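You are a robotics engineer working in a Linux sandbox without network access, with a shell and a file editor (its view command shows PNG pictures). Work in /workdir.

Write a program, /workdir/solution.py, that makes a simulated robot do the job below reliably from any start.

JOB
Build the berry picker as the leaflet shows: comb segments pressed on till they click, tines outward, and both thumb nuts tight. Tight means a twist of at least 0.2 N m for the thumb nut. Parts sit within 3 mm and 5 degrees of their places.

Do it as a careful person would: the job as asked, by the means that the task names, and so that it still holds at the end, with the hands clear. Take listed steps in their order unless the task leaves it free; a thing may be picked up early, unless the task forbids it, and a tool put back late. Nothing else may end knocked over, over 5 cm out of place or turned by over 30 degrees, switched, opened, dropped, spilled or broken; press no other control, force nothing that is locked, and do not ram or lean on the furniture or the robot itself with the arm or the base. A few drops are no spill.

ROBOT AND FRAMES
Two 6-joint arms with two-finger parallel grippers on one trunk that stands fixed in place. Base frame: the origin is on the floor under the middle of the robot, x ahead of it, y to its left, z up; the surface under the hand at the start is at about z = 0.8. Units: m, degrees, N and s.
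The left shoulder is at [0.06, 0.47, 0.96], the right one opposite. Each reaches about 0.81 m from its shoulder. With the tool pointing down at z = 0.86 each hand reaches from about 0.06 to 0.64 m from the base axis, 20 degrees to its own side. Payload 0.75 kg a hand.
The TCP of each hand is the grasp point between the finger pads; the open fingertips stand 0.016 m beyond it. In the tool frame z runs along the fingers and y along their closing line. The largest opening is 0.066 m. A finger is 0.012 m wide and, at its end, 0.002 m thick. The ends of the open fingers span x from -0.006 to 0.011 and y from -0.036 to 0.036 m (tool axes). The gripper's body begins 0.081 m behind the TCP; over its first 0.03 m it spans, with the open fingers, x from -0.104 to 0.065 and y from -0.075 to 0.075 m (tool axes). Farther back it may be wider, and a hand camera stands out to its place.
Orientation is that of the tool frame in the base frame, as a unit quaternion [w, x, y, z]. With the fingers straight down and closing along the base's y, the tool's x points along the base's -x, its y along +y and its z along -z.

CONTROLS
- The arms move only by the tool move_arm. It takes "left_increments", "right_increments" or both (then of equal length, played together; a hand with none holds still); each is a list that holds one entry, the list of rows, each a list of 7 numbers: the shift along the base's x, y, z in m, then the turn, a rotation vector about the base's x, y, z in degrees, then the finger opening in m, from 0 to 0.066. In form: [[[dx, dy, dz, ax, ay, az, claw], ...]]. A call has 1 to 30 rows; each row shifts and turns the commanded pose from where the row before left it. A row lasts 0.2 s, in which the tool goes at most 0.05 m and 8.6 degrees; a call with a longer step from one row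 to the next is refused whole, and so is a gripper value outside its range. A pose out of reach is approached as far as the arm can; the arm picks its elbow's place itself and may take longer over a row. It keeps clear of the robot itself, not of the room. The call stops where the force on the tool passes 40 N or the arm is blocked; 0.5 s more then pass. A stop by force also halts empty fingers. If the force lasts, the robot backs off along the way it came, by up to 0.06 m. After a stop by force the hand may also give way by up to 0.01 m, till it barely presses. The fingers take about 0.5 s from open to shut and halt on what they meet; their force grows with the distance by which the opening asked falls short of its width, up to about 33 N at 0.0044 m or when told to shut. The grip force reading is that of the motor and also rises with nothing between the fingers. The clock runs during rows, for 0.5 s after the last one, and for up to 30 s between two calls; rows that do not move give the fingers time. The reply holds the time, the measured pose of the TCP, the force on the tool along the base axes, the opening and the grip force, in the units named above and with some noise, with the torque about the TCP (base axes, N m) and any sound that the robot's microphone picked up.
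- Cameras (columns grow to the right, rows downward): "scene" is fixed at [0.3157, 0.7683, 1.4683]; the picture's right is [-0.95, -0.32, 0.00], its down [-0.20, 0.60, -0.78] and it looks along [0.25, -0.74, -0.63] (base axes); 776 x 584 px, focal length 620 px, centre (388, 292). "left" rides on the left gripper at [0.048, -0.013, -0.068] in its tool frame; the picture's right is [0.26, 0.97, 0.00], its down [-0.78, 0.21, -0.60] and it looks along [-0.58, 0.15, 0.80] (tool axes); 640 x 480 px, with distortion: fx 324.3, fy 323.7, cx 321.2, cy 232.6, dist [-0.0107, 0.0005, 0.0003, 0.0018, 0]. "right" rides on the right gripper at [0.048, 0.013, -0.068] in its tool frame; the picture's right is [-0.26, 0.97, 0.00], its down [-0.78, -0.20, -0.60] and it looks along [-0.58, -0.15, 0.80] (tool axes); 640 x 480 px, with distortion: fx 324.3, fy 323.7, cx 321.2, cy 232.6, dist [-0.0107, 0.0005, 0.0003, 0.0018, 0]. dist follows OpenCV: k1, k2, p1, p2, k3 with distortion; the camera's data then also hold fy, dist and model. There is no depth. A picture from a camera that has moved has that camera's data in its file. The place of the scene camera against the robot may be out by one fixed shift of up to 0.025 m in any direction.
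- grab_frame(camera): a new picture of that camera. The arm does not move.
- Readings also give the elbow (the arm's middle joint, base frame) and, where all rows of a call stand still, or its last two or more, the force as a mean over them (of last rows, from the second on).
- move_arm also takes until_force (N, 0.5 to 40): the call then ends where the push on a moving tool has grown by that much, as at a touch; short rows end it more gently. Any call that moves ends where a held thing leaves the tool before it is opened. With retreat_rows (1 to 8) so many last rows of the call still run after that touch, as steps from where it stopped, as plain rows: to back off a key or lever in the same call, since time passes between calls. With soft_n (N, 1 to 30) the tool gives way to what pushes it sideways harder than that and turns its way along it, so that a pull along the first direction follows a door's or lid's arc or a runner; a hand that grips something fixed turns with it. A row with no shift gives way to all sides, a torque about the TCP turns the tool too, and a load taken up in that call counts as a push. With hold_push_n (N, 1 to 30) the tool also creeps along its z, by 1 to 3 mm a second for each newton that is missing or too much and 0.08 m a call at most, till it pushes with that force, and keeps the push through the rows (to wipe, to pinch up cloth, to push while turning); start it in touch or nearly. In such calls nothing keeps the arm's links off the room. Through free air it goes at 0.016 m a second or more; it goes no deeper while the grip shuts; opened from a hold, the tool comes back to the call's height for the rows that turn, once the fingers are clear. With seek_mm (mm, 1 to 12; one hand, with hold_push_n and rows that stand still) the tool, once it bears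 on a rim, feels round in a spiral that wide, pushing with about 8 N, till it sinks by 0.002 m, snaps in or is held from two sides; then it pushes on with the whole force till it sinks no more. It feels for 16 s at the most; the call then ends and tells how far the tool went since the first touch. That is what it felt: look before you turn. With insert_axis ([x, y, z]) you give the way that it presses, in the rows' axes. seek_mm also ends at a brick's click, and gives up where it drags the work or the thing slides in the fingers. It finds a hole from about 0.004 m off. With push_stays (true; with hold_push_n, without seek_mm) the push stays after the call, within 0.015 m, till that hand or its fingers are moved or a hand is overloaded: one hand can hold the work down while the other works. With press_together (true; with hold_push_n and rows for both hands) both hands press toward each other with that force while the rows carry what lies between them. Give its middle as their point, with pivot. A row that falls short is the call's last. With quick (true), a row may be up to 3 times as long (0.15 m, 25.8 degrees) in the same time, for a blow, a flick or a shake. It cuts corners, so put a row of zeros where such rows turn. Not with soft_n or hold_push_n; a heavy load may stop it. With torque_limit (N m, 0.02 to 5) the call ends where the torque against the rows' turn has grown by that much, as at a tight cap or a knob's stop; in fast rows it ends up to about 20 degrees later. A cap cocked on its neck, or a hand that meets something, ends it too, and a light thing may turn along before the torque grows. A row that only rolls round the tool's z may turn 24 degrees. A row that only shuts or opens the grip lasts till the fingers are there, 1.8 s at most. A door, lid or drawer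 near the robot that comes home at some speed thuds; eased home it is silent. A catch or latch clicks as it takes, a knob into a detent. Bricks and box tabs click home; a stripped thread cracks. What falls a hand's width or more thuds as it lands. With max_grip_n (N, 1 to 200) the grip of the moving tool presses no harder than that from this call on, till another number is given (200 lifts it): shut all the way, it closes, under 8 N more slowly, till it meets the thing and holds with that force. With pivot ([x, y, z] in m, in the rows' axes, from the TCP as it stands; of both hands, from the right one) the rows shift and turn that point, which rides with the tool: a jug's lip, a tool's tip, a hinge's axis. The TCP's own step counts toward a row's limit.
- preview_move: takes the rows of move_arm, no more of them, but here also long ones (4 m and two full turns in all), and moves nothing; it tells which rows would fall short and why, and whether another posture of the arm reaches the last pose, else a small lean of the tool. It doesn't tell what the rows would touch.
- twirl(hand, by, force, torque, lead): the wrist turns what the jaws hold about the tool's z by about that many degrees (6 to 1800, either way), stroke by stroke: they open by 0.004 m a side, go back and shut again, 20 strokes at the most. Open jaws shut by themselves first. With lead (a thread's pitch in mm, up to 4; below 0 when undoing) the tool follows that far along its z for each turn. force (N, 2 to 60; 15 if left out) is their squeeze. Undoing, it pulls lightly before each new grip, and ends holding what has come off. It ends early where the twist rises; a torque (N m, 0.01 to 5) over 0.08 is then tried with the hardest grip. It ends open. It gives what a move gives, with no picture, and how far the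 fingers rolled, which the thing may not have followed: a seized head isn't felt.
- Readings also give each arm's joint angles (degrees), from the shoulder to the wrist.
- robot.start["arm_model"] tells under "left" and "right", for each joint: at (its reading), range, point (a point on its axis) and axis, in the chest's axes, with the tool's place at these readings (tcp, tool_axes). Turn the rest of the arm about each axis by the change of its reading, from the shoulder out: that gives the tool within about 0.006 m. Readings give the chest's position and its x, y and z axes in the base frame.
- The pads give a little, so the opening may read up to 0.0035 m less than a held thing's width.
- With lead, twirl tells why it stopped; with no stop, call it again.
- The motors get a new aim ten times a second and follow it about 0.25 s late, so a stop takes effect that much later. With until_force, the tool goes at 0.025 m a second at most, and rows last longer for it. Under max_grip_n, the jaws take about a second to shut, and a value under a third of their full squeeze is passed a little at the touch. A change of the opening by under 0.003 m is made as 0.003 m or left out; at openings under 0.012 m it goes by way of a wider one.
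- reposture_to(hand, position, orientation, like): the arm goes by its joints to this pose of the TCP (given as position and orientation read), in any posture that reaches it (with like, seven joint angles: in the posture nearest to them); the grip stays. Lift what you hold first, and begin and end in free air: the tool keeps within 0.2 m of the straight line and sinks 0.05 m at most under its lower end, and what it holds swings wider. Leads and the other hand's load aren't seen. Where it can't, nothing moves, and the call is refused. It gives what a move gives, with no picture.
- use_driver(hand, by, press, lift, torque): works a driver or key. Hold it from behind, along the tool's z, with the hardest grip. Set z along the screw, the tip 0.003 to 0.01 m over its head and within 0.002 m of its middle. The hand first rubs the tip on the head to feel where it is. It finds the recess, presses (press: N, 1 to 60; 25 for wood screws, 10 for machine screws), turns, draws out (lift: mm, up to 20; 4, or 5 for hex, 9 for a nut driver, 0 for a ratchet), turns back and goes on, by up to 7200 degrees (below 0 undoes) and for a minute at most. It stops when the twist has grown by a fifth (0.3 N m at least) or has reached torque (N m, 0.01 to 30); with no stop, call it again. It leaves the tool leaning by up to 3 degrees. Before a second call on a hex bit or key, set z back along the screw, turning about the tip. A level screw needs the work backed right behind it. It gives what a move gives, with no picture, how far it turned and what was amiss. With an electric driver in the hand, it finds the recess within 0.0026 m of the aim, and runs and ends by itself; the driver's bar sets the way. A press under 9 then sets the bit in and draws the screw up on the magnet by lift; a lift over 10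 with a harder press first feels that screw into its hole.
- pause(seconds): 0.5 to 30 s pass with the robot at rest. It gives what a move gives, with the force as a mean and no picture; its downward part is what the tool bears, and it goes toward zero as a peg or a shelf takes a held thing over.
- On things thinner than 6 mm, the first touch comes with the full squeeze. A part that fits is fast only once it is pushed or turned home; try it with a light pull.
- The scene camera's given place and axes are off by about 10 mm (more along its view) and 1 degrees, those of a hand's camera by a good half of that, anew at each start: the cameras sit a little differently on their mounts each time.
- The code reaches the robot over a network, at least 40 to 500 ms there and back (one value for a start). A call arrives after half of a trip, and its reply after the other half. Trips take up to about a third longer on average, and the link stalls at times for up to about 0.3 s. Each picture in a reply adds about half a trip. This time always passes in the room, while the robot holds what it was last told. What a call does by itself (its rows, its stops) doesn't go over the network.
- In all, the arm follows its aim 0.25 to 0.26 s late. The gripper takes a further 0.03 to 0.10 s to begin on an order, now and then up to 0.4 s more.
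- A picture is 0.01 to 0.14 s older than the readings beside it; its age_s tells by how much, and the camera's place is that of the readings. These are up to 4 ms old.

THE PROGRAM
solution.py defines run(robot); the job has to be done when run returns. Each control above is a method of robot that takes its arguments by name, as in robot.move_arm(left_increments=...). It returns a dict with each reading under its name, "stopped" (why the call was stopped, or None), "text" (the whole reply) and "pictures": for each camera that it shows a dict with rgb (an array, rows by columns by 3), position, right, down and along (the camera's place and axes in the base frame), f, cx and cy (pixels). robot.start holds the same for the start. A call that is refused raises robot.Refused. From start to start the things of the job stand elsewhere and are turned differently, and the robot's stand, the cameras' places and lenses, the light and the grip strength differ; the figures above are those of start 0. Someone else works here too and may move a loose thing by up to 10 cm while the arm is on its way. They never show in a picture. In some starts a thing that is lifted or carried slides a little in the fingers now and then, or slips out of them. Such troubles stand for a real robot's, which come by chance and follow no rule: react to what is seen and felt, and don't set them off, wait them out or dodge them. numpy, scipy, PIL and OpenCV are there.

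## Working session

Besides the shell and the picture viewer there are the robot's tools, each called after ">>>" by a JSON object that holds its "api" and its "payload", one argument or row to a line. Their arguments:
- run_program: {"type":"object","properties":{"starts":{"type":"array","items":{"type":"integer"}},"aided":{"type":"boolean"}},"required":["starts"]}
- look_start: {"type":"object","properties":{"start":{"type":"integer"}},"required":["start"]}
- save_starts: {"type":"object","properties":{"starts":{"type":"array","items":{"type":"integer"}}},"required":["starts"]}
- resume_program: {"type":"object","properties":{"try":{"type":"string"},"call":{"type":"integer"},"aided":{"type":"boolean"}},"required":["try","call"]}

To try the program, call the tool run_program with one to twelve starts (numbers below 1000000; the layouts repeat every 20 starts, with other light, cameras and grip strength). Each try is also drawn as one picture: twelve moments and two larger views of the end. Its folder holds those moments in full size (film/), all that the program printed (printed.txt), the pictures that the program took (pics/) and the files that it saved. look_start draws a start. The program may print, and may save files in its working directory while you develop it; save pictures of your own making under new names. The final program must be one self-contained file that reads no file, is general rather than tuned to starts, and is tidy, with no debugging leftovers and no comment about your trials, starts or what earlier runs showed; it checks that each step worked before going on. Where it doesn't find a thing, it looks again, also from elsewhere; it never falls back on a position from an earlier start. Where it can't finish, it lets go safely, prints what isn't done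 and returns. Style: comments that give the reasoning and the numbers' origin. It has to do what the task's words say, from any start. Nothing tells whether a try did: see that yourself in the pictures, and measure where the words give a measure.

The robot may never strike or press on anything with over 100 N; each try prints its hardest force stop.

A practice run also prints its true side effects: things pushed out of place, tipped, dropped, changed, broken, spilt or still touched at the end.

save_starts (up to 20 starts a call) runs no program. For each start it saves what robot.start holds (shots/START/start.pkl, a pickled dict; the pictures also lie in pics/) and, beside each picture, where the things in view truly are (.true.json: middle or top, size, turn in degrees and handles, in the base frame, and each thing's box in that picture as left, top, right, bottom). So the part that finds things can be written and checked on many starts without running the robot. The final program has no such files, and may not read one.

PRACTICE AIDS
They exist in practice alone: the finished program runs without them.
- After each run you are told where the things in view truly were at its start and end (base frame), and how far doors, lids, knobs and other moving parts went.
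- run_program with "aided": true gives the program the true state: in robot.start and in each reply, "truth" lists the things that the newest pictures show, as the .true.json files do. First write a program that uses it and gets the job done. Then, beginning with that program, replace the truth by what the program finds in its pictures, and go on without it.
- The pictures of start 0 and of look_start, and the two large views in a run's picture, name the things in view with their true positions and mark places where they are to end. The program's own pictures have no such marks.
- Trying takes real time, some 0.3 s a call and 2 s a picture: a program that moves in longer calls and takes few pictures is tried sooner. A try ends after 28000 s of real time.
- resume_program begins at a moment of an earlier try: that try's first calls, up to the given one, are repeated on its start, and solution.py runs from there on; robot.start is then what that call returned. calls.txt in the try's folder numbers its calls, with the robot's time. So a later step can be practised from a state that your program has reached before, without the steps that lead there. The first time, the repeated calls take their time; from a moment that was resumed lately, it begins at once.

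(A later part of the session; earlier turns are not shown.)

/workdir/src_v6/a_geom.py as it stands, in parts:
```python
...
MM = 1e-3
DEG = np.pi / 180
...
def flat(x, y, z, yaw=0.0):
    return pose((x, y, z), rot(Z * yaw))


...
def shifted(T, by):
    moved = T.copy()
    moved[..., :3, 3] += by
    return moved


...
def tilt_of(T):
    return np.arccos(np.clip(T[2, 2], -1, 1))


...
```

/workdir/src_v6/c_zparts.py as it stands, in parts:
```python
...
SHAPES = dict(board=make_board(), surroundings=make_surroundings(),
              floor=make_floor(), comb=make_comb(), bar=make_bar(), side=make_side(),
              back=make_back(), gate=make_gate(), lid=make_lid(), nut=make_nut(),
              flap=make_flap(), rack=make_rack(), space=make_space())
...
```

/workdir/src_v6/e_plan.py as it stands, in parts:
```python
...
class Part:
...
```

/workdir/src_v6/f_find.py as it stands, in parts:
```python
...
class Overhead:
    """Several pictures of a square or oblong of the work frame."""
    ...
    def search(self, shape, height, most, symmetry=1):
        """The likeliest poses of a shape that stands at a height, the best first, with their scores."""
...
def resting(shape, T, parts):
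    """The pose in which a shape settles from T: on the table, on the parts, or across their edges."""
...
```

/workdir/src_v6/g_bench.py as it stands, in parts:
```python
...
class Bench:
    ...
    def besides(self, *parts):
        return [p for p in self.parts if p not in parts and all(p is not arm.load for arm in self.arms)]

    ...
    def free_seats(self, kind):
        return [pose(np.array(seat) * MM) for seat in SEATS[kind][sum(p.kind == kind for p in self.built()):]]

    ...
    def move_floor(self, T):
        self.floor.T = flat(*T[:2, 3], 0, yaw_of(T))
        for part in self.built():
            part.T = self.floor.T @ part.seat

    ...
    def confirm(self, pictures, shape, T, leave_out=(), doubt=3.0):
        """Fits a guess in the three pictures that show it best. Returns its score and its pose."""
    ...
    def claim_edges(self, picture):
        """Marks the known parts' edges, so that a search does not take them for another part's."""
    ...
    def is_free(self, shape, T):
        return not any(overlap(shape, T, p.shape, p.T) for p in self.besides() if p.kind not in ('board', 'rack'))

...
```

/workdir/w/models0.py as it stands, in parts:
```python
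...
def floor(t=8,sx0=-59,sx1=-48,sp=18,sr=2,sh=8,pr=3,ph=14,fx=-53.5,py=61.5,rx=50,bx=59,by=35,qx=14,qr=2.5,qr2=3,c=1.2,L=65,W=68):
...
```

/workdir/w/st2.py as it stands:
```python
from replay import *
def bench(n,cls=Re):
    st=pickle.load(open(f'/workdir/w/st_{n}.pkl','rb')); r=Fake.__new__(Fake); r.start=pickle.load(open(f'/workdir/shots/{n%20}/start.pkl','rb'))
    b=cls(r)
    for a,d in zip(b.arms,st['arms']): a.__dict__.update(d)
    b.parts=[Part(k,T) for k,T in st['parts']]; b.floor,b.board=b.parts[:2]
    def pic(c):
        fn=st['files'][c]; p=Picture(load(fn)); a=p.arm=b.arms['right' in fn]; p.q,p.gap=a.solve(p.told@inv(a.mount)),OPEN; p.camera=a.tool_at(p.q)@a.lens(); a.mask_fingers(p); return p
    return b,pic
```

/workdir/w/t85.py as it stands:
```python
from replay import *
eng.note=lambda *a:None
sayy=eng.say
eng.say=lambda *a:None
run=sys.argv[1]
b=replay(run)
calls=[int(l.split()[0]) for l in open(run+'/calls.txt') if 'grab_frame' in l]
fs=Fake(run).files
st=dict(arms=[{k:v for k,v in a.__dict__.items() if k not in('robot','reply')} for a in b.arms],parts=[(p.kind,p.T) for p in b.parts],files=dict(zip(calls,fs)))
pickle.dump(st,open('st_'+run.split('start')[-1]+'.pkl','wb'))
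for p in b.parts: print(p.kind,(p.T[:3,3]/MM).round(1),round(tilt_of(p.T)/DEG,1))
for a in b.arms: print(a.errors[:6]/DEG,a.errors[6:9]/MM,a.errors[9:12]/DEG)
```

View /workdir/w/b.png

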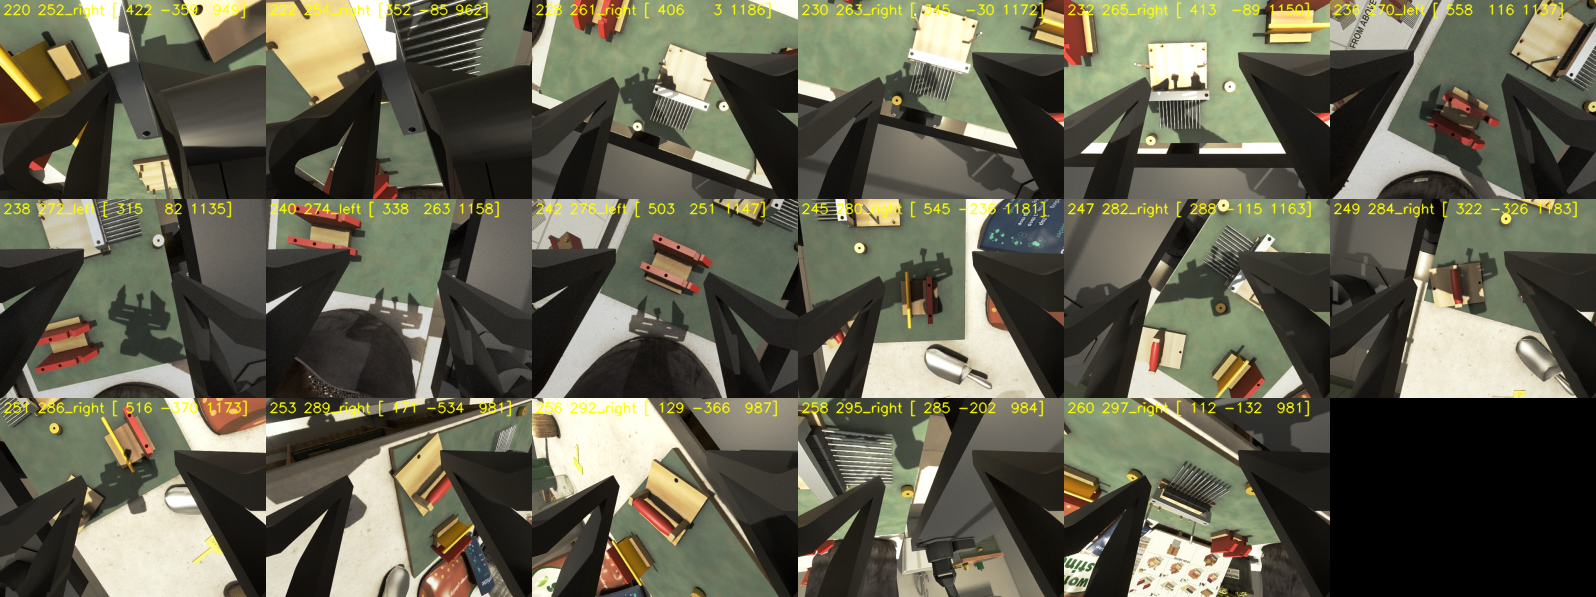

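View /workdir/w/a.png

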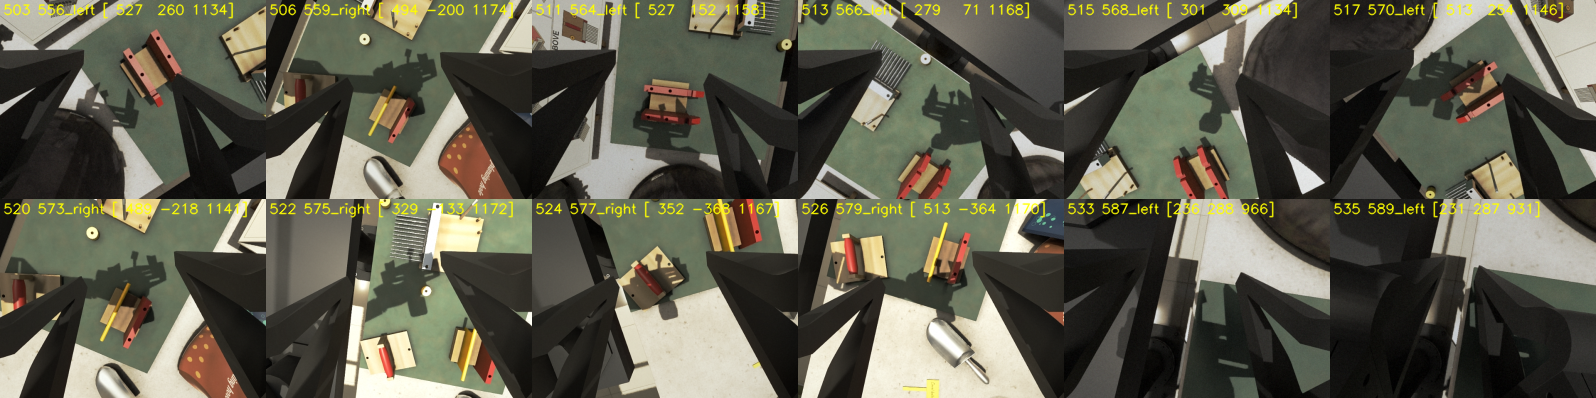

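```bash
cd /workdir/w; time python t85.py /workdir/keep/051_start3042 2>&1 | tail -22; grep -n "def lying_doubt" -A12 ../src/*.py | cut -d- -f3-; grep -n "def overlap" -A10 ../src/*.py | cut -d- -f3-; grep -n "def make_board" -A32 ../src/c_zparts.py | cut -d- -f2-
cat > t91.py <<'EOF'
from st2 import *
eng.note=lambda *a:None
def setup():
    b,pic=bench(3042)
    b.parts=[p for p in b.parts if p.kind not in('comb','bar')]
    for seat in b.free_seats('comb'):
        p=Part('comb',seat); p.seat,p.fast=seat,True; b.parts.append(p)
    b.move_floor(flat(-.0025,.001,0)); b.floor_seen=b.floor.T
    return b,pic
if __name__=='__main__':
    b,pic=setup(); P=[pic(c) for c in (228,230,232)]
    seat=b.floor.T@b.free_seats('bar')[0]; true=flat(-.054,-.002,.027,1*DEG)
    for name,T in [('true',true)]+[('seat+%d'%h,shifted(seat,Z*h*MM)) for h in (0,5,10,15,20,25,30)]:
        for d in (1.,3.):
            s,U=b.confirm(P,SHAPES['bar'],T,doubt=d); print(name,d,'%.2f'%s,U[:3,3]/MM,round(tilt_of(U)/DEG))
    print('free',b.is_free(SHAPES['bar'],true),resting(SHAPES['bar'],true,b.besides())[:3,3]/MM)
    for p in P: b.claim_edges(p)
    for name,T in [('true',true)]+[('seat+%d'%h,shifted(seat,Z*h*MM)) for h in (0,15,20)]:
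        for d in (1.,3.):
            s,U=b.confirm(P,SHAPES['bar'],T,doubt=d); print('claimed',name,d,'%.2f'%s,U[:3,3]/MM,round(tilt_of(U)/DEG))
    o=Overhead(P,seat[:2,3],(.22,.22))
    for h in (0,-12,12,24,27): print(h,[('%.2f'%l,(T[:2,3]/MM).round().tolist()) for l,T in o.search(SHAPES['bar'],h*MM,4,2)])
EOF
time python t91.py
```

```text
board [19.9 -0.1  0. ] 0.0
surroundings [19.9 -0.1  0. ] 0.0
bar [   9.9 -270.    -0.1] 0.0
nut [-143.1  -44.2   -0.3] 0.0
nut [-174.9   76.8   -0.1] 0.0
back [ 130.5 -250.1    6. ] 0.5
rack [ 130.6 -250.1   -0. ] 0.5
lid [-110.9 -313.2   -0.4] 0.1
gate [  80.2 -250.     5.9] 0.4
rack [  80.2 -250.    -0.1] 0.4
comb [-41.5 256.2  -0. ] 0.0
side [ 80.2 219.8   6. ] 0.2
rack [ 90.2 219.8   0. ] 0.2
comb [ -98.4 -114.2   -0.1] 0.1
comb [-41.8 159.2  -0.1] 0.0
comb [-65.5 362.8  -0. ] 0.0
side [ 80.3 279.6   6.1] 0.4
rack [ 90.3 279.6   0.1] 0.4
comb [ 43.1 169.7  -0.1] 0.1
comb [-98.7 214.9  -0. ] 0.0
[0.03 0.09 0.01 1.65 1.76 2.12] [ 1.88  6.77 -1.54] [0.18 0.3  0.21]
[ 0.   -0.17 -0.16  0.79  0.84  0.73] [3.29 4.5  0.74] [0.13 0.19 0.61]
../src/a_geom.py:93:def lying_doubt(T, shift_mm, turn_deg):
    """Covariance of the pose T of a thing that may have slid and turned on a level top.
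    Unless it stands upright, its height and its tilt are in doubt as well."""
    height, tilt = (0.2, 0.2) if tilt_of(T) < 1.5 * DEG else (min(shift_mm, 1.0), min(turn_deg, 2.0))
    A = adjoint(pose(turn=T[:3, :3].T))
    return A @ spread((shift_mm, shift_mm, height), (tilt, tilt, turn_deg)) @ A.T

../src/b_shape.py:149:def overlap(a, A, b, B):
    """Whether the two shapes would have to pass through each other."""
    cores = apply(inv(A) @ B, [corners.mean(0) for corners in b.corners])
    return clearance(a, A, b, B) < -3 * MM or a.distance(cores, 1 * MM) < -1 * MM
130:def make_board():
    """The work board, with its origin on top."""
    s = Shape()
    s.box((-210, 210), (-380, 380), (-15, 0), BOARD, pitch=12)
    return s.done()


def make_surroundings():
    """What stands round the board and is tall: a grow bag off its left end, the leaflet behind."""
    s = Shape()
    angles = np.arange(20) * np.pi / 10
    for radius, low, high in ((158, -15, 75), (172, 75, 235)):
        s.prism(np.c_[np.cos(angles), np.sin(angles)] * radius + (-16, 581), 2, low, high, BLACK, pitch=25)
    s.box((235, 400), (-500, 500), (-15, 400), BLACK, pitch=100)
    return s.done()


SHAPES = dict(board=make_board(), surroundings=make_surroundings(),
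              floor=make_floor(), comb=make_comb(), bar=make_bar(), side=make_side(),
              back=make_back(), gate=make_gate(), lid=make_lid(), nut=make_nut(),
              flap=make_flap(), rack=make_rack(), space=make_space())


NAMES = dict(comb='comb segment', bar='clamp bar', side='side', back='back', gate='gate', lid='handle plate',
             nut='thumb nut')
# Where the parts belong on the floor, in the leaflet's order.
SEATS = dict(comb=[(COMB_X, (2.5 - i) * COMB_PITCH, PLATE) for i in range(6)],
             bar=[(COMB_X, 0, PLATE)],
             side=[(0, ROD_Y, PLATE), (0, -ROD_Y, PLATE)],
             back=[(BACK_X, 0, PLATE)],
             gate=[(NOTCH_X, 0, PLATE + 53 + 3.9 - 48)],
             lid=[(ROD_X, 0, PLATE + WALL)],
             nut=[(ROD_X, ROD_Y, 2 * PLATE + WALL), (ROD_X, -ROD_Y, 2 * PLATE + WALL)])
true 1.0 0.70 [-54.34  -1.89  26.85] 0
true 3.0 0.70 [-54.34  -1.89  26.85] 0
seat+0 1.0 0.58 [-53.95   0.25   9.19] 0
seat+0 3.0 0.58 [-53.92   0.25   9.19] 0
seat+5 1.0 0.62 [-54.08  -0.43  14.12] 0
seat+5 3.0 0.62 [-54.04  -0.44  14.12] 0
seat+10 1.0 0.65 [-54.27  -2.13  19.24] 0
seat+10 3.0 0.65 [-54.24  -2.34  19.28] 0
seat+15 1.0 0.71 [-54.36  -2.    24.09] 0
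seat+15 3.0 0.71 [-54.33  -2.03  24.08] 0
seat+20 1.0 0.67 [-54.36  -1.77  28.69] 0
seat+20 3.0 0.67 [-54.34  -1.79  28.69] 0
seat+25 1.0 0.57 [-54.51  -2.75  33.84] 0
seat+25 3.0 0.57 [-54.49  -2.95  33.82] 0
seat+30 1.0 0.53 [-54.62  -3.42  38.79] 0
seat+30 3.0 0.53 [-54.61  -3.42  38.79] 0
free True [-54.    -2.    25.07]
claimed true 1.0 0.41 [-54.38  -1.86  26.88] 0
claimed true 3.0 0.41 [-54.38  -1.86  26.88] 0
claimed seat+0 1.0 0.29 [-53.09   1.13   9.08] 0
claimed seat+0 3.0 0.33 [-53.59  -6.23   9.14] 0
claimed seat+15 1.0 0.41 [-54.38  -2.01  24.1 ] 0
claimed seat+15 3.0 0.41 [-54.34  -2.04  24.09] 0
claimed seat+20 1.0 0.39 [-54.42  -1.69  28.74] 0
claimed seat+20 3.0 0.39 [-54.4   -1.72  28.73] 0
0 [('0.57', [-108.0, -23.0]), ('0.57', [-136.0, -15.0]), ('0.56', [-136.0, -3.0]), ('0.55', [-110.0, -35.0])]
-12 [('0.64', [-114.0, -35.0]), ('0.63', [-116.0, 23.0]), ('0.63', [-114.0, -17.0]), ('0.62', [-116.0, 7.0])]
12 [('0.57', [-134.0, -33.0]), ('0.54', [-110.0, -21.0]), ('0.54', [-112.0, 29.0]), ('0.54', [-54.0, -1.0])]
24 [('0.74', [-54.0, -3.0]), ('0.57', [-130.0, -31.0]), ('0.52', [-130.0, -15.0]), ('0.52', [-108.0, 19.0])]
27 [('0.83', [-54.0, -3.0]), ('0.52', [-130.0, -25.0]), ('0.48', [-130.0, -13.0]), ('0.47', [-106.0, -19.0])]
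real	0m26.182s
user	0m38.058s
sys	0m0.808s

real	0m3.831s
user	0m6.512s
sys	0m0.162s
```

```bash
cd /workdir && cmp solution.py w/final_v6.py && echo same && wc solution.py && grep -n "def finds_of" -A75 src/g_bench.py
```

```text
same
  2676  18213 136425 solution.py
290:    def finds_of(self, overhead, kind, fallen):
291-        """Places where a kind of thing seems to be, as (merit, kind, pose). It stands in a rack, on
292-        the board or on the table; if it may have fallen, it lies any way up, also on other things."""
293-        heights = [4] if kind in SLOTS else [0, -12]
294-        if fallen:
295-            heights = [0, -12, 12] + [80] * (kind == 'nut')
296-        finds = []
297-        for rest, height in itertools.product(rests_of(kind)[:None if fallen else 1], heights):
298-            guesses = self.guesses(overhead, kind, rest, height * MM)
299-            for likely, guess in itertools.islice(guesses, self.lacking(kind) + 4):
300-                score, T = self.confirm(overhead.pictures, SHAPES[kind], guess @ rest.T)
301-                if FAIR_FIT < score < GOOD_FIT:
302-                    again = self.confirm(overhead.pictures, SHAPES[kind], T, doubt=6.0)
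303-                    score, T = again if again[0] > score + 0.05 else (score, T)
304-                if score > SEARCH_FIT and overhead.has_its_colour(kind, T):
305-                    oddness = 0.04 * bool(rest.quarters) + 0.08 * (guess[2, 3] > 7 * MM)
306-                    finds.append((score + likely / 2 - oddness, kind, T))
307-                    say('         cand', kind, '%.2f %.2f' % (score, likely), (T[:3, 3] / MM).round(), round(tilt_of(T) / DEG))
308-        return finds
309-
310-    def find_board(self, overhead):
311-        """Only the stencil tells the board: a fit scores as well where the table's edges stand in
312-        for some of its own."""
313-        match, T = overhead.search(SHAPES['board'], 0, 1, SYMMETRY['board'])[0]
314-        if match > BOARD_MATCH:
315-            T = self.confirm(overhead.pictures, SHAPES['board'], T)[1]
316-            say('found board', '%.2f' % match, (T[:3, 3] / MM).round(), round(yaw_of(T) / DEG))
317-            self.board = Part('board', flat(*T[:2, 3], 0, wrap(2 * yaw_of(T)) / 2))
318-            self.parts += [self.board, Part('surroundings', self.board.T)]
319-        return self.board
320-
321-    def discover(self, pictures, middle, half, fallen=True, hints=()):
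322-        """Searches pictures for the parts that are not accounted for; hints are (kind, pose) of
323-        places to try as well. A side and a back look much alike, so all kinds compete for each place.
324-        The board comes first, as no hand may go near a part till it is known what stands about."""
325-        overhead = Overhead(pictures, middle, half)
326-        if not (self.board or self.find_board(overhead)):
327-            return
328-        for picture in pictures:
329-            self.claim_edges(picture)
330-        finds = [(*find, False) for kind in filter(self.lacking, SEATS)
331-                 for find in self.finds_of(overhead, kind, fallen)]
332-        for kind, guess in hints:
333-            score, T = self.confirm(pictures, SHAPES[kind], guess, doubt=1.0)
334-            finds += [(score + 0.25, kind, T, True)] * bool(score > SEARCH_FIT and overhead.has_its_colour(kind, T))
335-        for _, kind, T, hinted in sorted(finds, key=lambda find: -find[0]):
336-            if self.lacking(kind) and (hinted or self.is_free(SHAPES[kind], T)):
337-                say('found', kind, '%.2f' % _, (T[:3, 3] / MM).round(), round(yaw_of(T) / DEG), round(tilt_of(T) / DEG))
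338-                self.take_in(Part(kind, T))
339-            else: say('      no', kind, '%.2f' % _, (T[:3, 3] / MM).round(), round(yaw_of(T) / DEG), round(tilt_of(T) / DEG))
340-
341-    def take_in(self, part):
342-        """A thin part that stands a little above the board tells where its rack is."""
343-        self.parts.append(part)
344-        if part.kind in SLOTS and 3 * MM < part.T[2, 3] < 7.5 * MM and tilt_of(part.T) < 10 * DEG:
345-            rack = Part('rack', part.T @ SLOTS[part.kind])
346-            self.parts = [p for p in self.parts
347-                          if p.kind != 'rack' or np.linalg.norm(p.T[:3, 3] - rack.T[:3, 3]) > 0.03] + [rack]
348-
349-    def get_ready(self):
350-        """Finds the floor, learns both arms' errors by it, and has a first look for the parts."""
351-        pictures = []
352-        for arm in self.arms:
353-            arm.anchor(arm.park)
354-        for arm in self.arms:
355-            arm.base = self.arms[0].footing()
356-            pictures += self.calibrate(arm)
357-            arm.grip = OPEN
358-            for target in SURVEY * (1, -arm.sign, 1):
359-                picture = self.look_down(target, arm)
360-                if picture:
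361-                    self.learn_floor(arm, picture)
362-                    pictures.append(picture)
363-        for picture in pictures:
364-            picture.camera = picture.arm.tool_at(picture.q) @ picture.arm.lens()
365-        self.discover(pictures, *EVERYWHERE, fallen=False)
```

```bash
cd /workdir && cat w/t91.py && cat w/chk050.py && ls keep | tail -20 && ls
```

```text
from st2 import *
eng.note=lambda *a:None
def setup():
    b,pic=bench(3042)
    b.parts=[p for p in b.parts if p.kind not in('comb','bar')]
    for seat in b.free_seats('comb'):
        p=Part('comb',seat); p.seat,p.fast=seat,True; b.parts.append(p)
    b.move_floor(flat(-.0025,.001,0)); b.floor_seen=b.floor.T
    return b,pic
if __name__=='__main__':
    b,pic=setup(); P=[pic(c) for c in (228,230,232)]
    seat=b.floor.T@b.free_seats('bar')[0]; true=flat(-.054,-.002,.027,1*DEG)
    for name,T in [('true',true)]+[('seat+%d'%h,shifted(seat,Z*h*MM)) for h in (0,5,10,15,20,25,30)]:
        for d in (1.,3.):
            s,U=b.confirm(P,SHAPES['bar'],T,doubt=d); print(name,d,'%.2f'%s,U[:3,3]/MM,round(tilt_of(U)/DEG))
    print('free',b.is_free(SHAPES['bar'],true),resting(SHAPES['bar'],true,b.besides())[:3,3]/MM)
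    for p in P: b.claim_edges(p)
    for name,T in [('true',true)]+[('seat+%d'%h,shifted(seat,Z*h*MM)) for h in (0,15,20)]:
        for d in (1.,3.):
            s,U=b.confirm(P,SHAPES['bar'],T,doubt=d); print('claimed',name,d,'%.2f'%s,U[:3,3]/MM,round(tilt_of(U)/DEG))
    o=Overhead(P,seat[:2,3],(.22,.22))
    for h in (0,-12,12,24,27): print(h,[('%.2f'%l,(T[:2,3]/MM).round().tolist()) for l,T in o.search(SHAPES['bar'],h*MM,4,2)])
import numpy as np,glob,json,cv2
D={3013:"353 14 94;411 -44 -86;402 79 -86;377 14 94;418 18 94;317 -34 -86;316 -16 -86;312 38 -86;313 20 -86;315 2 -86;311 56 -86;414 80;422 -43",
3015:"373 14 84;433 68 -95;421 -54 -94;397 11 -96;438 7 85;332 -9 -96;339 62 -96;330 -27 -96;334 9 -96;338 44 -96;336 26 -96;445 68;432 -54",
3027:"362 10 86;412 -56 -94;421 67 -93;387 7 86;427 5 -94;321 -32 -94;322 -14 -94;327 57 -94;324 22 -94;326 39 -94;323 4 -94;423 -56;432 66",
3028:"371 -45 -87;423 18 -86;428 -104 -87;396 -43 92;436 -42 93;335 -93 -87;334 -75 -87;331 -21 -87;331 -3 -87;332 -39 -87;333 -57 -87;440 -104;434 19",
3029:"376 -37 -84;436 -93 -85;424 29 -84;nan nan nan;441 -31 96;340 -68 -84;342 -86 -84;338 -50 -84;335 -14 -84;333 4 -84;337 -32 -84;447 -92;435 30",
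3030:"407 1 -87;464 -59 -87;458 64 -87;431 1 -88;473 3 -87;368 7 -87;369 -11 -87;366 43 -87;367 25 -87;370 -29 -87;371 -47 -87;470 65;476 -58",
3031:"369 -36 -93;425 24 -93;419 -99 -93;393 -37 87;433 -38 87;328 -78 -93;330 -25 -93;331 -7 -93;329 -60 -93;332 11 -93;330 -42 -93;431 -100;437 23",
3032:"395 -32 -86;445 33 -86;453 -90 -86;nan nan nan;460 -28 94;357 -44 -86;359 -80 -86;355 -8 -86;356 -26 -86;358 -62 -86;353 10 -86;456 33;464 -89",
3033:"357 22 90;411 83 -91;411 -39 -90;381 23 90;422 21 -91;318 -23 -90;318 -5 -90;318 49 -90;318 13 -90;318 31 -90;318 67 -90;422 83;422 -40",
3034:"370 -89 -92;423 -152 -93;427 -29 -92;396 -90 -92;436 -92 88;331 -133 -92;332 -97 -92;331 -115 -92;333 -61 -92;332 -79 -92;334 -43 -92;438 -30;434 -153",
3035:"380 9 87;437 67 -92;431 -55 -94;404 5 -93;445 6 87;340 -16 -93;343 56 -93;339 -34 -93;341 2 -93;342 38 -93;342 20 -93;448 67;442 -56",
3036:"373 -37 -87;430 -95 -87;423 27 -86;nan nan nan;437 -34 93;336 -85 -87;335 -67 -87;333 -31 -87;331 5 -87;334 -49 -87;332 -13 -87;434 28;nan nan"}
tiles=[]
for s,t in D.items():
    R=[list(map(float,x.split())) for x in t.split(';')]; P=np.array([r[:2] for r in R])
    cy=np.argsort(np.argsort(P[5:11,1])); sg=lambda i:np.sign(P[i,1]-P[4,1])*61.5
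    M=np.array([(-54,0),(0,sg(1)),(0,sg(2)),(-30,0),(11.5,0)]+[(-92.5,(k-2.5)*18) for k in cy]+[(11.5,sg(11)),(11.5,sg(12))])
    p,m=P[:,0]+1j*P[:,1],M[:,0]+1j*M[:,1]; k=np.array([i for i in range(5,13) if np.isfinite(p[i])])
    r=((p[k]-p[k].mean())*np.conj(m[k]-m[k].mean())).sum(); r/=abs(r)
    e=(p-p[k].mean())/r+m[k].mean()-m; yaw=np.degrees(np.angle(r))
    ye=[abs((x[2]+90-yaw+90)%180-90) for x in R[:11]]
    print(s,'turn %.0f'%yaw,'gate %.1f %.1f'%(e[3].real,e[3].imag),'others max %.1f'%np.nanmax(np.abs(np.delete(e,3))),'yaw max %.1f'%np.nanmax(ye))
    f=sorted([f for f in glob.glob(f'runs/050_start{s}/pics/*.png') if 'scene' not in f],key=lambda f:int(f.split('/')[-1].split('_')[0]))[-1]
    tile=cv2.resize(cv2.imread(f)[:330,100:540],(330,248),interpolation=cv2.INTER_AREA)
    cv2.putText(tile,str(s),(4,18),0,.6,(255,255,255),2); tiles.append(tile)
cv2.imwrite('w/a.png',np.vstack([np.hstack(tiles[i:i+4]) for i in (0,4,8)]))
045_start3006
047_start3013
047_start3015
050_start3015
050_start3029
050_start3032
050_start3035
050_start3036
051_start3042
keep
pics
runs
shots
solution.py
src
src_ctx10
src_ctx11
src_ctx12
src_ctx13
src_ctx14
src_ctx6
src_ctx8a
src_ctx9a
src_v4
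src_v5
src_v6
start0
w
```

```bash
cd /workdir && sed -n 225,290p src/g_bench.py && sed -n 365,470p src/g_bench.py; grep -n "find_again" src/*.py
```

```text
                if picture:
                    self.learn_fingers(arm, picture)
                    agreed += self.learn_floor(arm, picture)
                    pictures.append(picture)
                if i == 1 and not agreed:
                    break
            if agreed >= 2:
                return pictures
        raise Trouble('the floor of the picker is nowhere to be seen')

    def arm_for(self, target):
        """The nearer of the empty hands, opened so that it sees as much as it can."""
        arm = min((arm for arm in self.arms if not arm.load),
                  key=lambda arm: np.linalg.norm(apply(arm.footing(), arm.shoulder) - target))
        arm.grip = OPEN
        return arm

    def look_down(self, target, arm=None):
        """A picture from above. No two are taken from quite the same place, so that a second
        look has other shadows and glare."""
        offset = Z * 0.34 + self.chance.uniform(-0.02, 0.02, 3)
        return self.look(arm or self.arm_for(target), target * (1, 1, 0), offset, up=0.1)

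    def confirm(self, pictures, shape, T, leave_out=(), doubt=3.0):
        """Fits a guess in the three pictures that show it best. Returns its score and its pose."""
        def worth(picture):
            guess = inv(picture.camera) @ T
            others = self.in_the_way(picture.arm, picture, shape, guess, leave_out)
            count = len(visible_edges(picture, shape, guess, others)[0])
            return count * picture.camera[2, 3] / (guess[:3, 3] ** 2).sum()
        worths = np.array([worth(picture) for picture in pictures])
        views = [pictures[i] for i in np.argsort(-worths)[:3] if worths[i] > 0.4 * worths.max()]
        scores = []
        for picture, shift in [(p, doubt) for p in views[:1]] + [(p, 0.7) for p in views[::-1]]:
            turn = shift * MM / max(shape.span, 0.06) / DEG
            found = self.sight(picture.arm, picture, shape, T, lying_doubt(T, shift, turn), leave_out)
            scores.append(found.score)
            T = found.true if found.score > FAIR_FIT else T
        return np.mean(scores[1:] or [0]), T

    def claim_edges(self, picture):
        """Marks the known parts' edges, so that a search does not take them for another part's."""
        for part in [self.floor, *self.built(), *self.loose()]:
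            T = inv(picture.camera) @ part.T
            others = self.in_the_way(picture.arm, picture, part.shape, T, [part])
            for pixel, normal in zip(*visible_edges(picture, part.shape, T, others)[2:4]):
                ends = np.rint(pixel + np.outer((-3, 3), normal[::-1] * (1, -1))).astype(int).tolist()
                cv2.line(picture.claimed, *ends, 1, 3)

    def is_free(self, shape, T):
        return not any(overlap(shape, T, p.shape, p.T) for p in self.besides() if p.kind not in ('board', 'rack'))

    def guesses(self, overhead, kind, rest, height):
        """Where a thing may lie in a given way at about a given height, the likeliest first."""
        for likely, T in overhead.search(rest.shape, height, 40, 1 if rest.quarters else SYMMETRY[kind]):
            T[2, 3] = 0
            if kind in SLOTS and not rest.quarters and overhead.may_be_slot(T @ SLOTS[kind]):
                poses = [shifted(T, -Z * SLOTS[kind][2, 3])]
            else:
                poses = [T, resting(rest.shape, T, [self.board]), resting(rest.shape, T, self.besides())]
            for i, U in enumerate(poses):
                is_new = not any(np.allclose(U, other, atol=1 * MM) for other in poses[:i])
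                if is_new and abs(U[2, 3] - height) < 10 * MM and self.is_free(rest.shape, U):
                    yield likely, U

    def finds_of(self, overhead, kind, fallen):
        self.discover(pictures, *EVERYWHERE, fallen=False)

    def take_stock(self):
        """Looks again for what the first look has not shown."""
        for _ in range(2):
            if any(map(self.lacking, SEATS)):
                self.survey()
        if not self.board:
            raise Trouble('the board is nowhere to be seen')

    def search(self, pictures, middle, half, hints=()):
        """Like discover, but each find has to stand up to two looks from nearby and aslant,
        which also tell best which way up it lies."""
        known, examined = list(self.parts), []
        for rounds_left in (2, 1, 0):
            self.parts = list(known)
            self.discover(pictures, middle, half, hints=hints)
            places = [apply(p.T, p.shape.middle) for p in self.loose() if p not in known]
            places = [at for at in places if all(np.linalg.norm(at - other) > 0.04 for other in examined)]
            if not (places and rounds_left):
                return
            examined += places
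            pictures = pictures + [picture for at in places for picture in self.look_closely(at)]

    def look_closely(self, at):
        return list(filter(None, [self.look_aslant(self.arm_for(at), 0.19, heading, 52, at) for heading in (-50, 50)]))

    def look_over(self, targets):
        pictures = list(filter(None, map(self.look_down, targets)))
        if not pictures:
            raise Trouble('no hand can look there')
        return pictures

    def look_around(self, T):
        return self.look_over([T[:3, 3] + rot(Z * angle * DEG) @ X * 0.05 for angle in (60, 180, 300)])

    def survey(self):
        """Looks all over the board, checks the loose parts' places, and searches for what lacks."""
        pictures = self.look_over([target * (1, side, 1) + self.chance.uniform(-0.04, 0.04, 3)
                                   for side in (1, -1) for target in SURVEY])
        for part in self.loose():
            score, part.T = self.confirm(pictures, part.shape, part.T, [part])
            if score < FAIR_FIT:
                self.parts.remove(part)
        self.search(pictures, *EVERYWHERE)

    def find_floor_again(self):
        pictures, shape = self.look_around(self.floor.T), self.assembly()
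        guesses = [T for _, T in Overhead(pictures, self.floor.T[:2, 3], (0.26, 0.26)).search(shape, 0, 6)]
        finds = [self.confirm(pictures, shape, T, [self.floor, *self.built()]) for T in [self.floor.T, *guesses]]
        score, T = max(finds, key=lambda find: find[0])
        say('floor again', score, between(self.floor.T, T) / SC)
        if score < FAIR_FIT:
            raise Missing(self.floor)
        self.move_floor(T)
        self.floor.lost, self.floor_seen = False, self.floor.T

    def find_again(self, part):
        """Searches for a part round the place where it was, and then everywhere. It may also be
        there still, or have dropped into its seat."""
        self.parts.remove(part)
        hints = [(part.kind, T) for T in [part.T] + [self.floor.T @ seat for seat in self.free_seats(part.kind)[:1]]]
        self.search(self.look_around(part.T), part.T[:2, 3], (0.22, 0.22), hints)
        if self.lacking(part.kind):
            self.survey()
src/g_bench.py:422:    def find_again(self, part):
src/h_act.py:129:        self.find_again(part)
src/i_job.py:161:            self.find_again(part)
```

```bash
cd /workdir && cat src/i_job.py; cat w/st2.py; cat w/mk.sh
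```

```text
# ---------------------------------------------------------------------------
# The job: the leaflet's steps, each tried till it has worked.
# ---------------------------------------------------------------------------
# Where the floor suits both arms best (base frame), and from how far off that makes no odds.
HANDY, NEAR_ENOUGH = np.array([0.385, -0.035, 0.8]), 0.055
ATTEMPTS = 9
STOPOVER_COST = 2.5


class Builder(Handler):
    rack_drawn = False

    def handy_place(self):
        """Where the floor is to be slid, if it lies at the edge of the arms' reach."""
        way = apply(self.arms[0].footing(), HANDY) * (1, 1, 0)
        return pose(unit(way) * np.clip(np.linalg.norm(way) - NEAR_ENOUGH, 0, 0.1))

    def spaces(self):
        """The room that the picker takes up: where it is, and on the way that it has yet to slide."""
        way = glide(self.floor.T, self.handy_place(), 40 * MM, np.pi) if self.free_seats('bar') else []
        return [Part('space', T) for T in (self.floor.T, *way)]

    def intruders(self):
        return [p for p in self.loose() if room(p.shape, p.T, self.spaces()) < 4 * MM]

    def blockers(self, kind, seat):
        way = [self.floor.T @ seat, *way_in(kind, self.floor.T @ seat)]
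        return [p for p in self.loose() if min(room(SHAPES[kind], T, [p]) for T in way) < 4 * MM]

    def station(self, part):
        return Station(part.kind, part.T, self.besides(part))

    def shift(self, part, carry):
        self.pick(part, carry)
        self.put_down(carry.arm, carry.end)

    def tidy(self, kind, seat):
        """Rights what has fallen over, and moves away what lies where the picker needs room.
        Parts of the kind that comes next may stay there, unless they block each other's way."""
        for _ in range(12):
            blocking = self.blockers(kind, seat)
            may_stay = [p for p in self.loose(kind) if p not in blocking or [p] == blocking]
            plans = itertools.chain(
                ((p, plan_righting(self.arms, self.station(p), self.board.T, self.spaces(), self.misses % 3 == 2))
                 for p in self.loose() if rest_of(p).quarters),
                ((p, plan_stopover(self.arms, self.station(p), None, self.board.T, self.spaces())[1])
                 for p in blocking + self.intruders() if p not in may_stay))
            plan = next((plan for plan in plans if plan[1]), None)
            if plan is None:
                return
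            say('TIDY')
            self.shift(*plan)

    def plan_step(self, kind, seat):
        """The handiest part for a seat, its next carry, and whether that ends at the seat."""
        parts = [p for p in self.loose(kind) if kind == 'gate' or not rest_of(p).quarters]
        best, plan = np.inf, None
        for group in (self.blockers(kind, seat), self.intruders(), parts):
            for part in [p for p in parts if p in group]:
                start, rest = self.station(part), rest_of(part)
                turn = LAID_FLAT if rest.quarters else np.eye(4)
                end = Station(kind, self.floor.T @ seat @ turn, start.parts, way_in(kind, self.floor.T @ seat, turn))
                carry = plan_carry(self.arms, start, end, best)
                if carry:
                    best, plan = carry.cost, (part, carry, True)
                if best > STOPOVER_COST and not (kind == 'gate' and carry):     # the gate stands on a narrow edge
                    cost, carry = plan_stopover(self.arms, start, end, self.board.T, self.spaces(),
                                                best - STOPOVER_COST, rest)
                    if carry:
                        best, plan = cost + STOPOVER_COST, (part, carry, False)
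            if plan:
                break
        return plan

    def draw_rack_nearer(self):
        """The back may stand out of reach; then its rack is drawn in by the gate, which stands in
        front of it. Just once and by 35 mm, as nothing may end 5 cm out of place."""
        gates = [p for p in self.loose('gate') if room(p.shape, p.T, [q for q in self.parts if q.kind == 'rack']) < 0]
        carry = gates and not self.rack_drawn and plan_carry(self.arms, self.station(gates[0]), self.station(gates[0]))
        if not carry:
            return False
        arm = carry.arm
        self.take_hold(gates[0], carry)
        self.rack_drawn, arm.load, at = True, None, gates[0].T[:3, 3]
        moved = self.drag(arm, unit((apply(arm.footing(), arm.shoulder) - at) * (1, 1, 0)) * 35 * MM)
        for part in self.parts:
            if part.kind in ('rack', 'back', 'gate') and np.linalg.norm(part.T[:3, 3] - at) < 0.08:
                part.T = moved @ part.T
        self.let_go(arm)
        return True

    def seat_load(self, arm, seat):
        """Builds the held part in. While the hand has the floor by it, that is slid nearer."""
        self.build_in(arm, seat)
        way = self.handy_place()[:3, 3] - self.floor.T[:3, 3]
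        slide = self.free_seats('bar') and np.linalg.norm(way) > 20 * MM and not self.intruders()
        part, arm.load = arm.load, None
        part.fast = part.kind == 'comb' and arm.clicked
        part.seat = shifted(seat, Z * NUT_TRAVEL * (part.kind == 'nut'))
        part.T = self.floor.T @ part.seat
        if slide:
            self.move_floor(self.drag(arm, way) @ self.floor.T)
        self.let_go(arm)
        self.inspect(arm, part)

    def fill_seat(self, kind, seat):
        """Builds in the handiest part of a kind, by way of a free spot if need be."""
        for _ in range(5):
            for arm in self.arms:
                if arm.load:
                    return self.seat_load(arm, seat)
            if not self.loose(kind):
                self.survey()
            self.tidy(kind, seat)
            plan = self.plan_step(kind, seat)
            if plan is None:
                # A push would only topple a thin part that stands.
                lying = [p for p in self.loose(kind) if kind not in SLOTS or tilt_of(p.T) > 15 * DEG]
                if lying:
                    self.push_out(lying[0])
                elif not (kind == 'back' and self.loose(kind) and self.draw_rack_nearer()):
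                    raise Trouble('no %s can be brought to its place' % kind)
                continue
            part, carry, direct = plan
            if not direct:
                self.shift(part, carry)
                continue
            carry.seat = inv(self.floor.T) @ carry.end
            if kind == 'lid':
                # The plate will hide the picker from the hand's camera, so the empty hand looks first.
                carry.arm.grip = OPEN
                self.go(carry.arm, carry.arm.joints_for(way_in(kind, carry.end, carry.grasp.T)[0]))
                self.sight_floor(carry.arm, carry.arm.photo())
            self.pick(part, carry)
        raise Trouble('the %s gets no nearer to its place' % kind)

    def withdraw(self):
        """Takes the hands straight up from the work."""
        for arm in self.arms:
            if not arm.load and arm.grip < 0.01:
                self.squeeze(arm, arm.gap + 12 * MM)
            self.lift(arm, min(0.04, 0.15 - arm.tool[2, 3]))

    def empty_hands(self):
        for arm in self.arms:
            if arm.load:
                self.set_aside(arm)

    def recover(self, attempt):
        """Clears up after a mishap and finds what is lost; every third time it takes stock anew.
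        If merely the floor has moved, the held part stays in the hand."""
        self.withdraw()
        keep = attempt == 1 and self.floor.lost
        if self.floor.lost:
            self.find_floor_again()
        if not keep:
            self.empty_hands()
        for part in [p for p in self.parts if p.lost]:
            self.find_again(part)
        if attempt % 3 == 0:
            self.parts = [p for p in self.parts if p not in self.loose()]
            self.survey()

    def persist(self, done, step, *arguments):
        """Tries a step till it is done, each time in other postures if there are any."""
        for arm in self.arms:
            arm.shunned = []
        for attempt in range(ATTEMPTS):
            try:
                if attempt:
                    self.recover(attempt)
                if not done():
                    step(*arguments)
                return
            except Trouble as trouble:
                print('Trying again:', trouble)
                for arm in self.arms:
                    arm.shunned.append(arm.q)
                on_trouble(self)
        raise Trouble('a step has gone wrong %d times' % ATTEMPTS)

    def build(self):
        self.persist(lambda: not any(map(self.lacking, SEATS)), self.take_stock)
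        fasten = dict(comb=self.press_on_top, nut=self.tighten)
        for kind in SEATS:
            for seat in self.free_seats(kind):
                count = len(self.built())
                self.persist(lambda: len(self.built()) > count, self.fill_seat, kind, seat)
                print('In its place:', NAMES[kind])
                report(self); checkpoint(self, kind)
                for part in self.built():
                    if part.kind in fasten and not part.fast:
                        self.persist(lambda: part.fast, fasten[part.kind], part)
                        report(self); checkpoint(self, 'fast')
        gate = next(p for p in self.built() if p.kind == 'gate')
        self.persist(lambda: gate.fast, self.settle_gate, gate)

    def undone(self):
        doubts = dict(comb='has not clicked', nut='is not tight', gate='may hang off the middle')
        counts = {kind: len(self.free_seats(kind)) for kind in SEATS}
        return (['%d x %s not built in' % (count, NAMES[kind]) for kind, count in counts.items() if count]
                + ['a %s %s' % (NAMES[p.kind], doubts[p.kind])
                   for p in self.built() if p.kind in doubts and not p.fast])

    def lower_and_release(self, arm):
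        """The last resort: down till something bears the held part, so that it does not fall."""
        for _ in range(30):
            height = arm.tool[2, 3]
            arm.line(shifted(arm.tool, -Z * 12 * MM), shift=4 * MM, rest=2)
            if height - arm.tool[2, 3] < 3 * MM:
                break
        arm.load.T, arm.load = arm.tool @ arm.hold, None
        self.let_go(arm)

    def hands_clear(self):
        """Puts down what is still held, and takes both hands away from the work."""
        for attempt in range(4):
            try:
                self.withdraw()
                for arm in self.arms:
                    if arm.load:
                        (self.set_aside if attempt < 2 else self.lower_and_release)(arm)
                for arm in self.arms:
                    self.travel(arm, arm.park)
                return
            except Trouble as trouble:
                print('While clearing the hands:', trouble)
from replay import *
def bench(n,cls=Re):
    st=pickle.load(open(f'/workdir/w/st_{n}.pkl','rb')); r=Fake.__new__(Fake); r.start=pickle.load(open(f'/workdir/shots/{n%20}/start.pkl','rb'))
    b=cls(r)
    for a,d in zip(b.arms,st['arms']): a.__dict__.update(d)
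    b.parts=[Part(k,T) for k,T in st['parts']]; b.floor,b.board=b.parts[:2]
    def pic(c):
        fn=st['files'][c]; p=Picture(load(fn)); a=p.arm=b.arms['right' in fn]; p.q,p.gap=a.solve(p.told@inv(a.mount)),OPEN; p.camera=a.tool_at(p.q)@a.lens(); a.mask_fingers(p); return p
    return b,pic
#!/bin/bash
# usage: mk.sh extra.py...  -> solution.py
cd /workdir; cat src/[a-x]_*.py "$@" > solution.py; python -c "import ast;ast.parse(open('solution.py').read())"
python w/names.py solution.py
```

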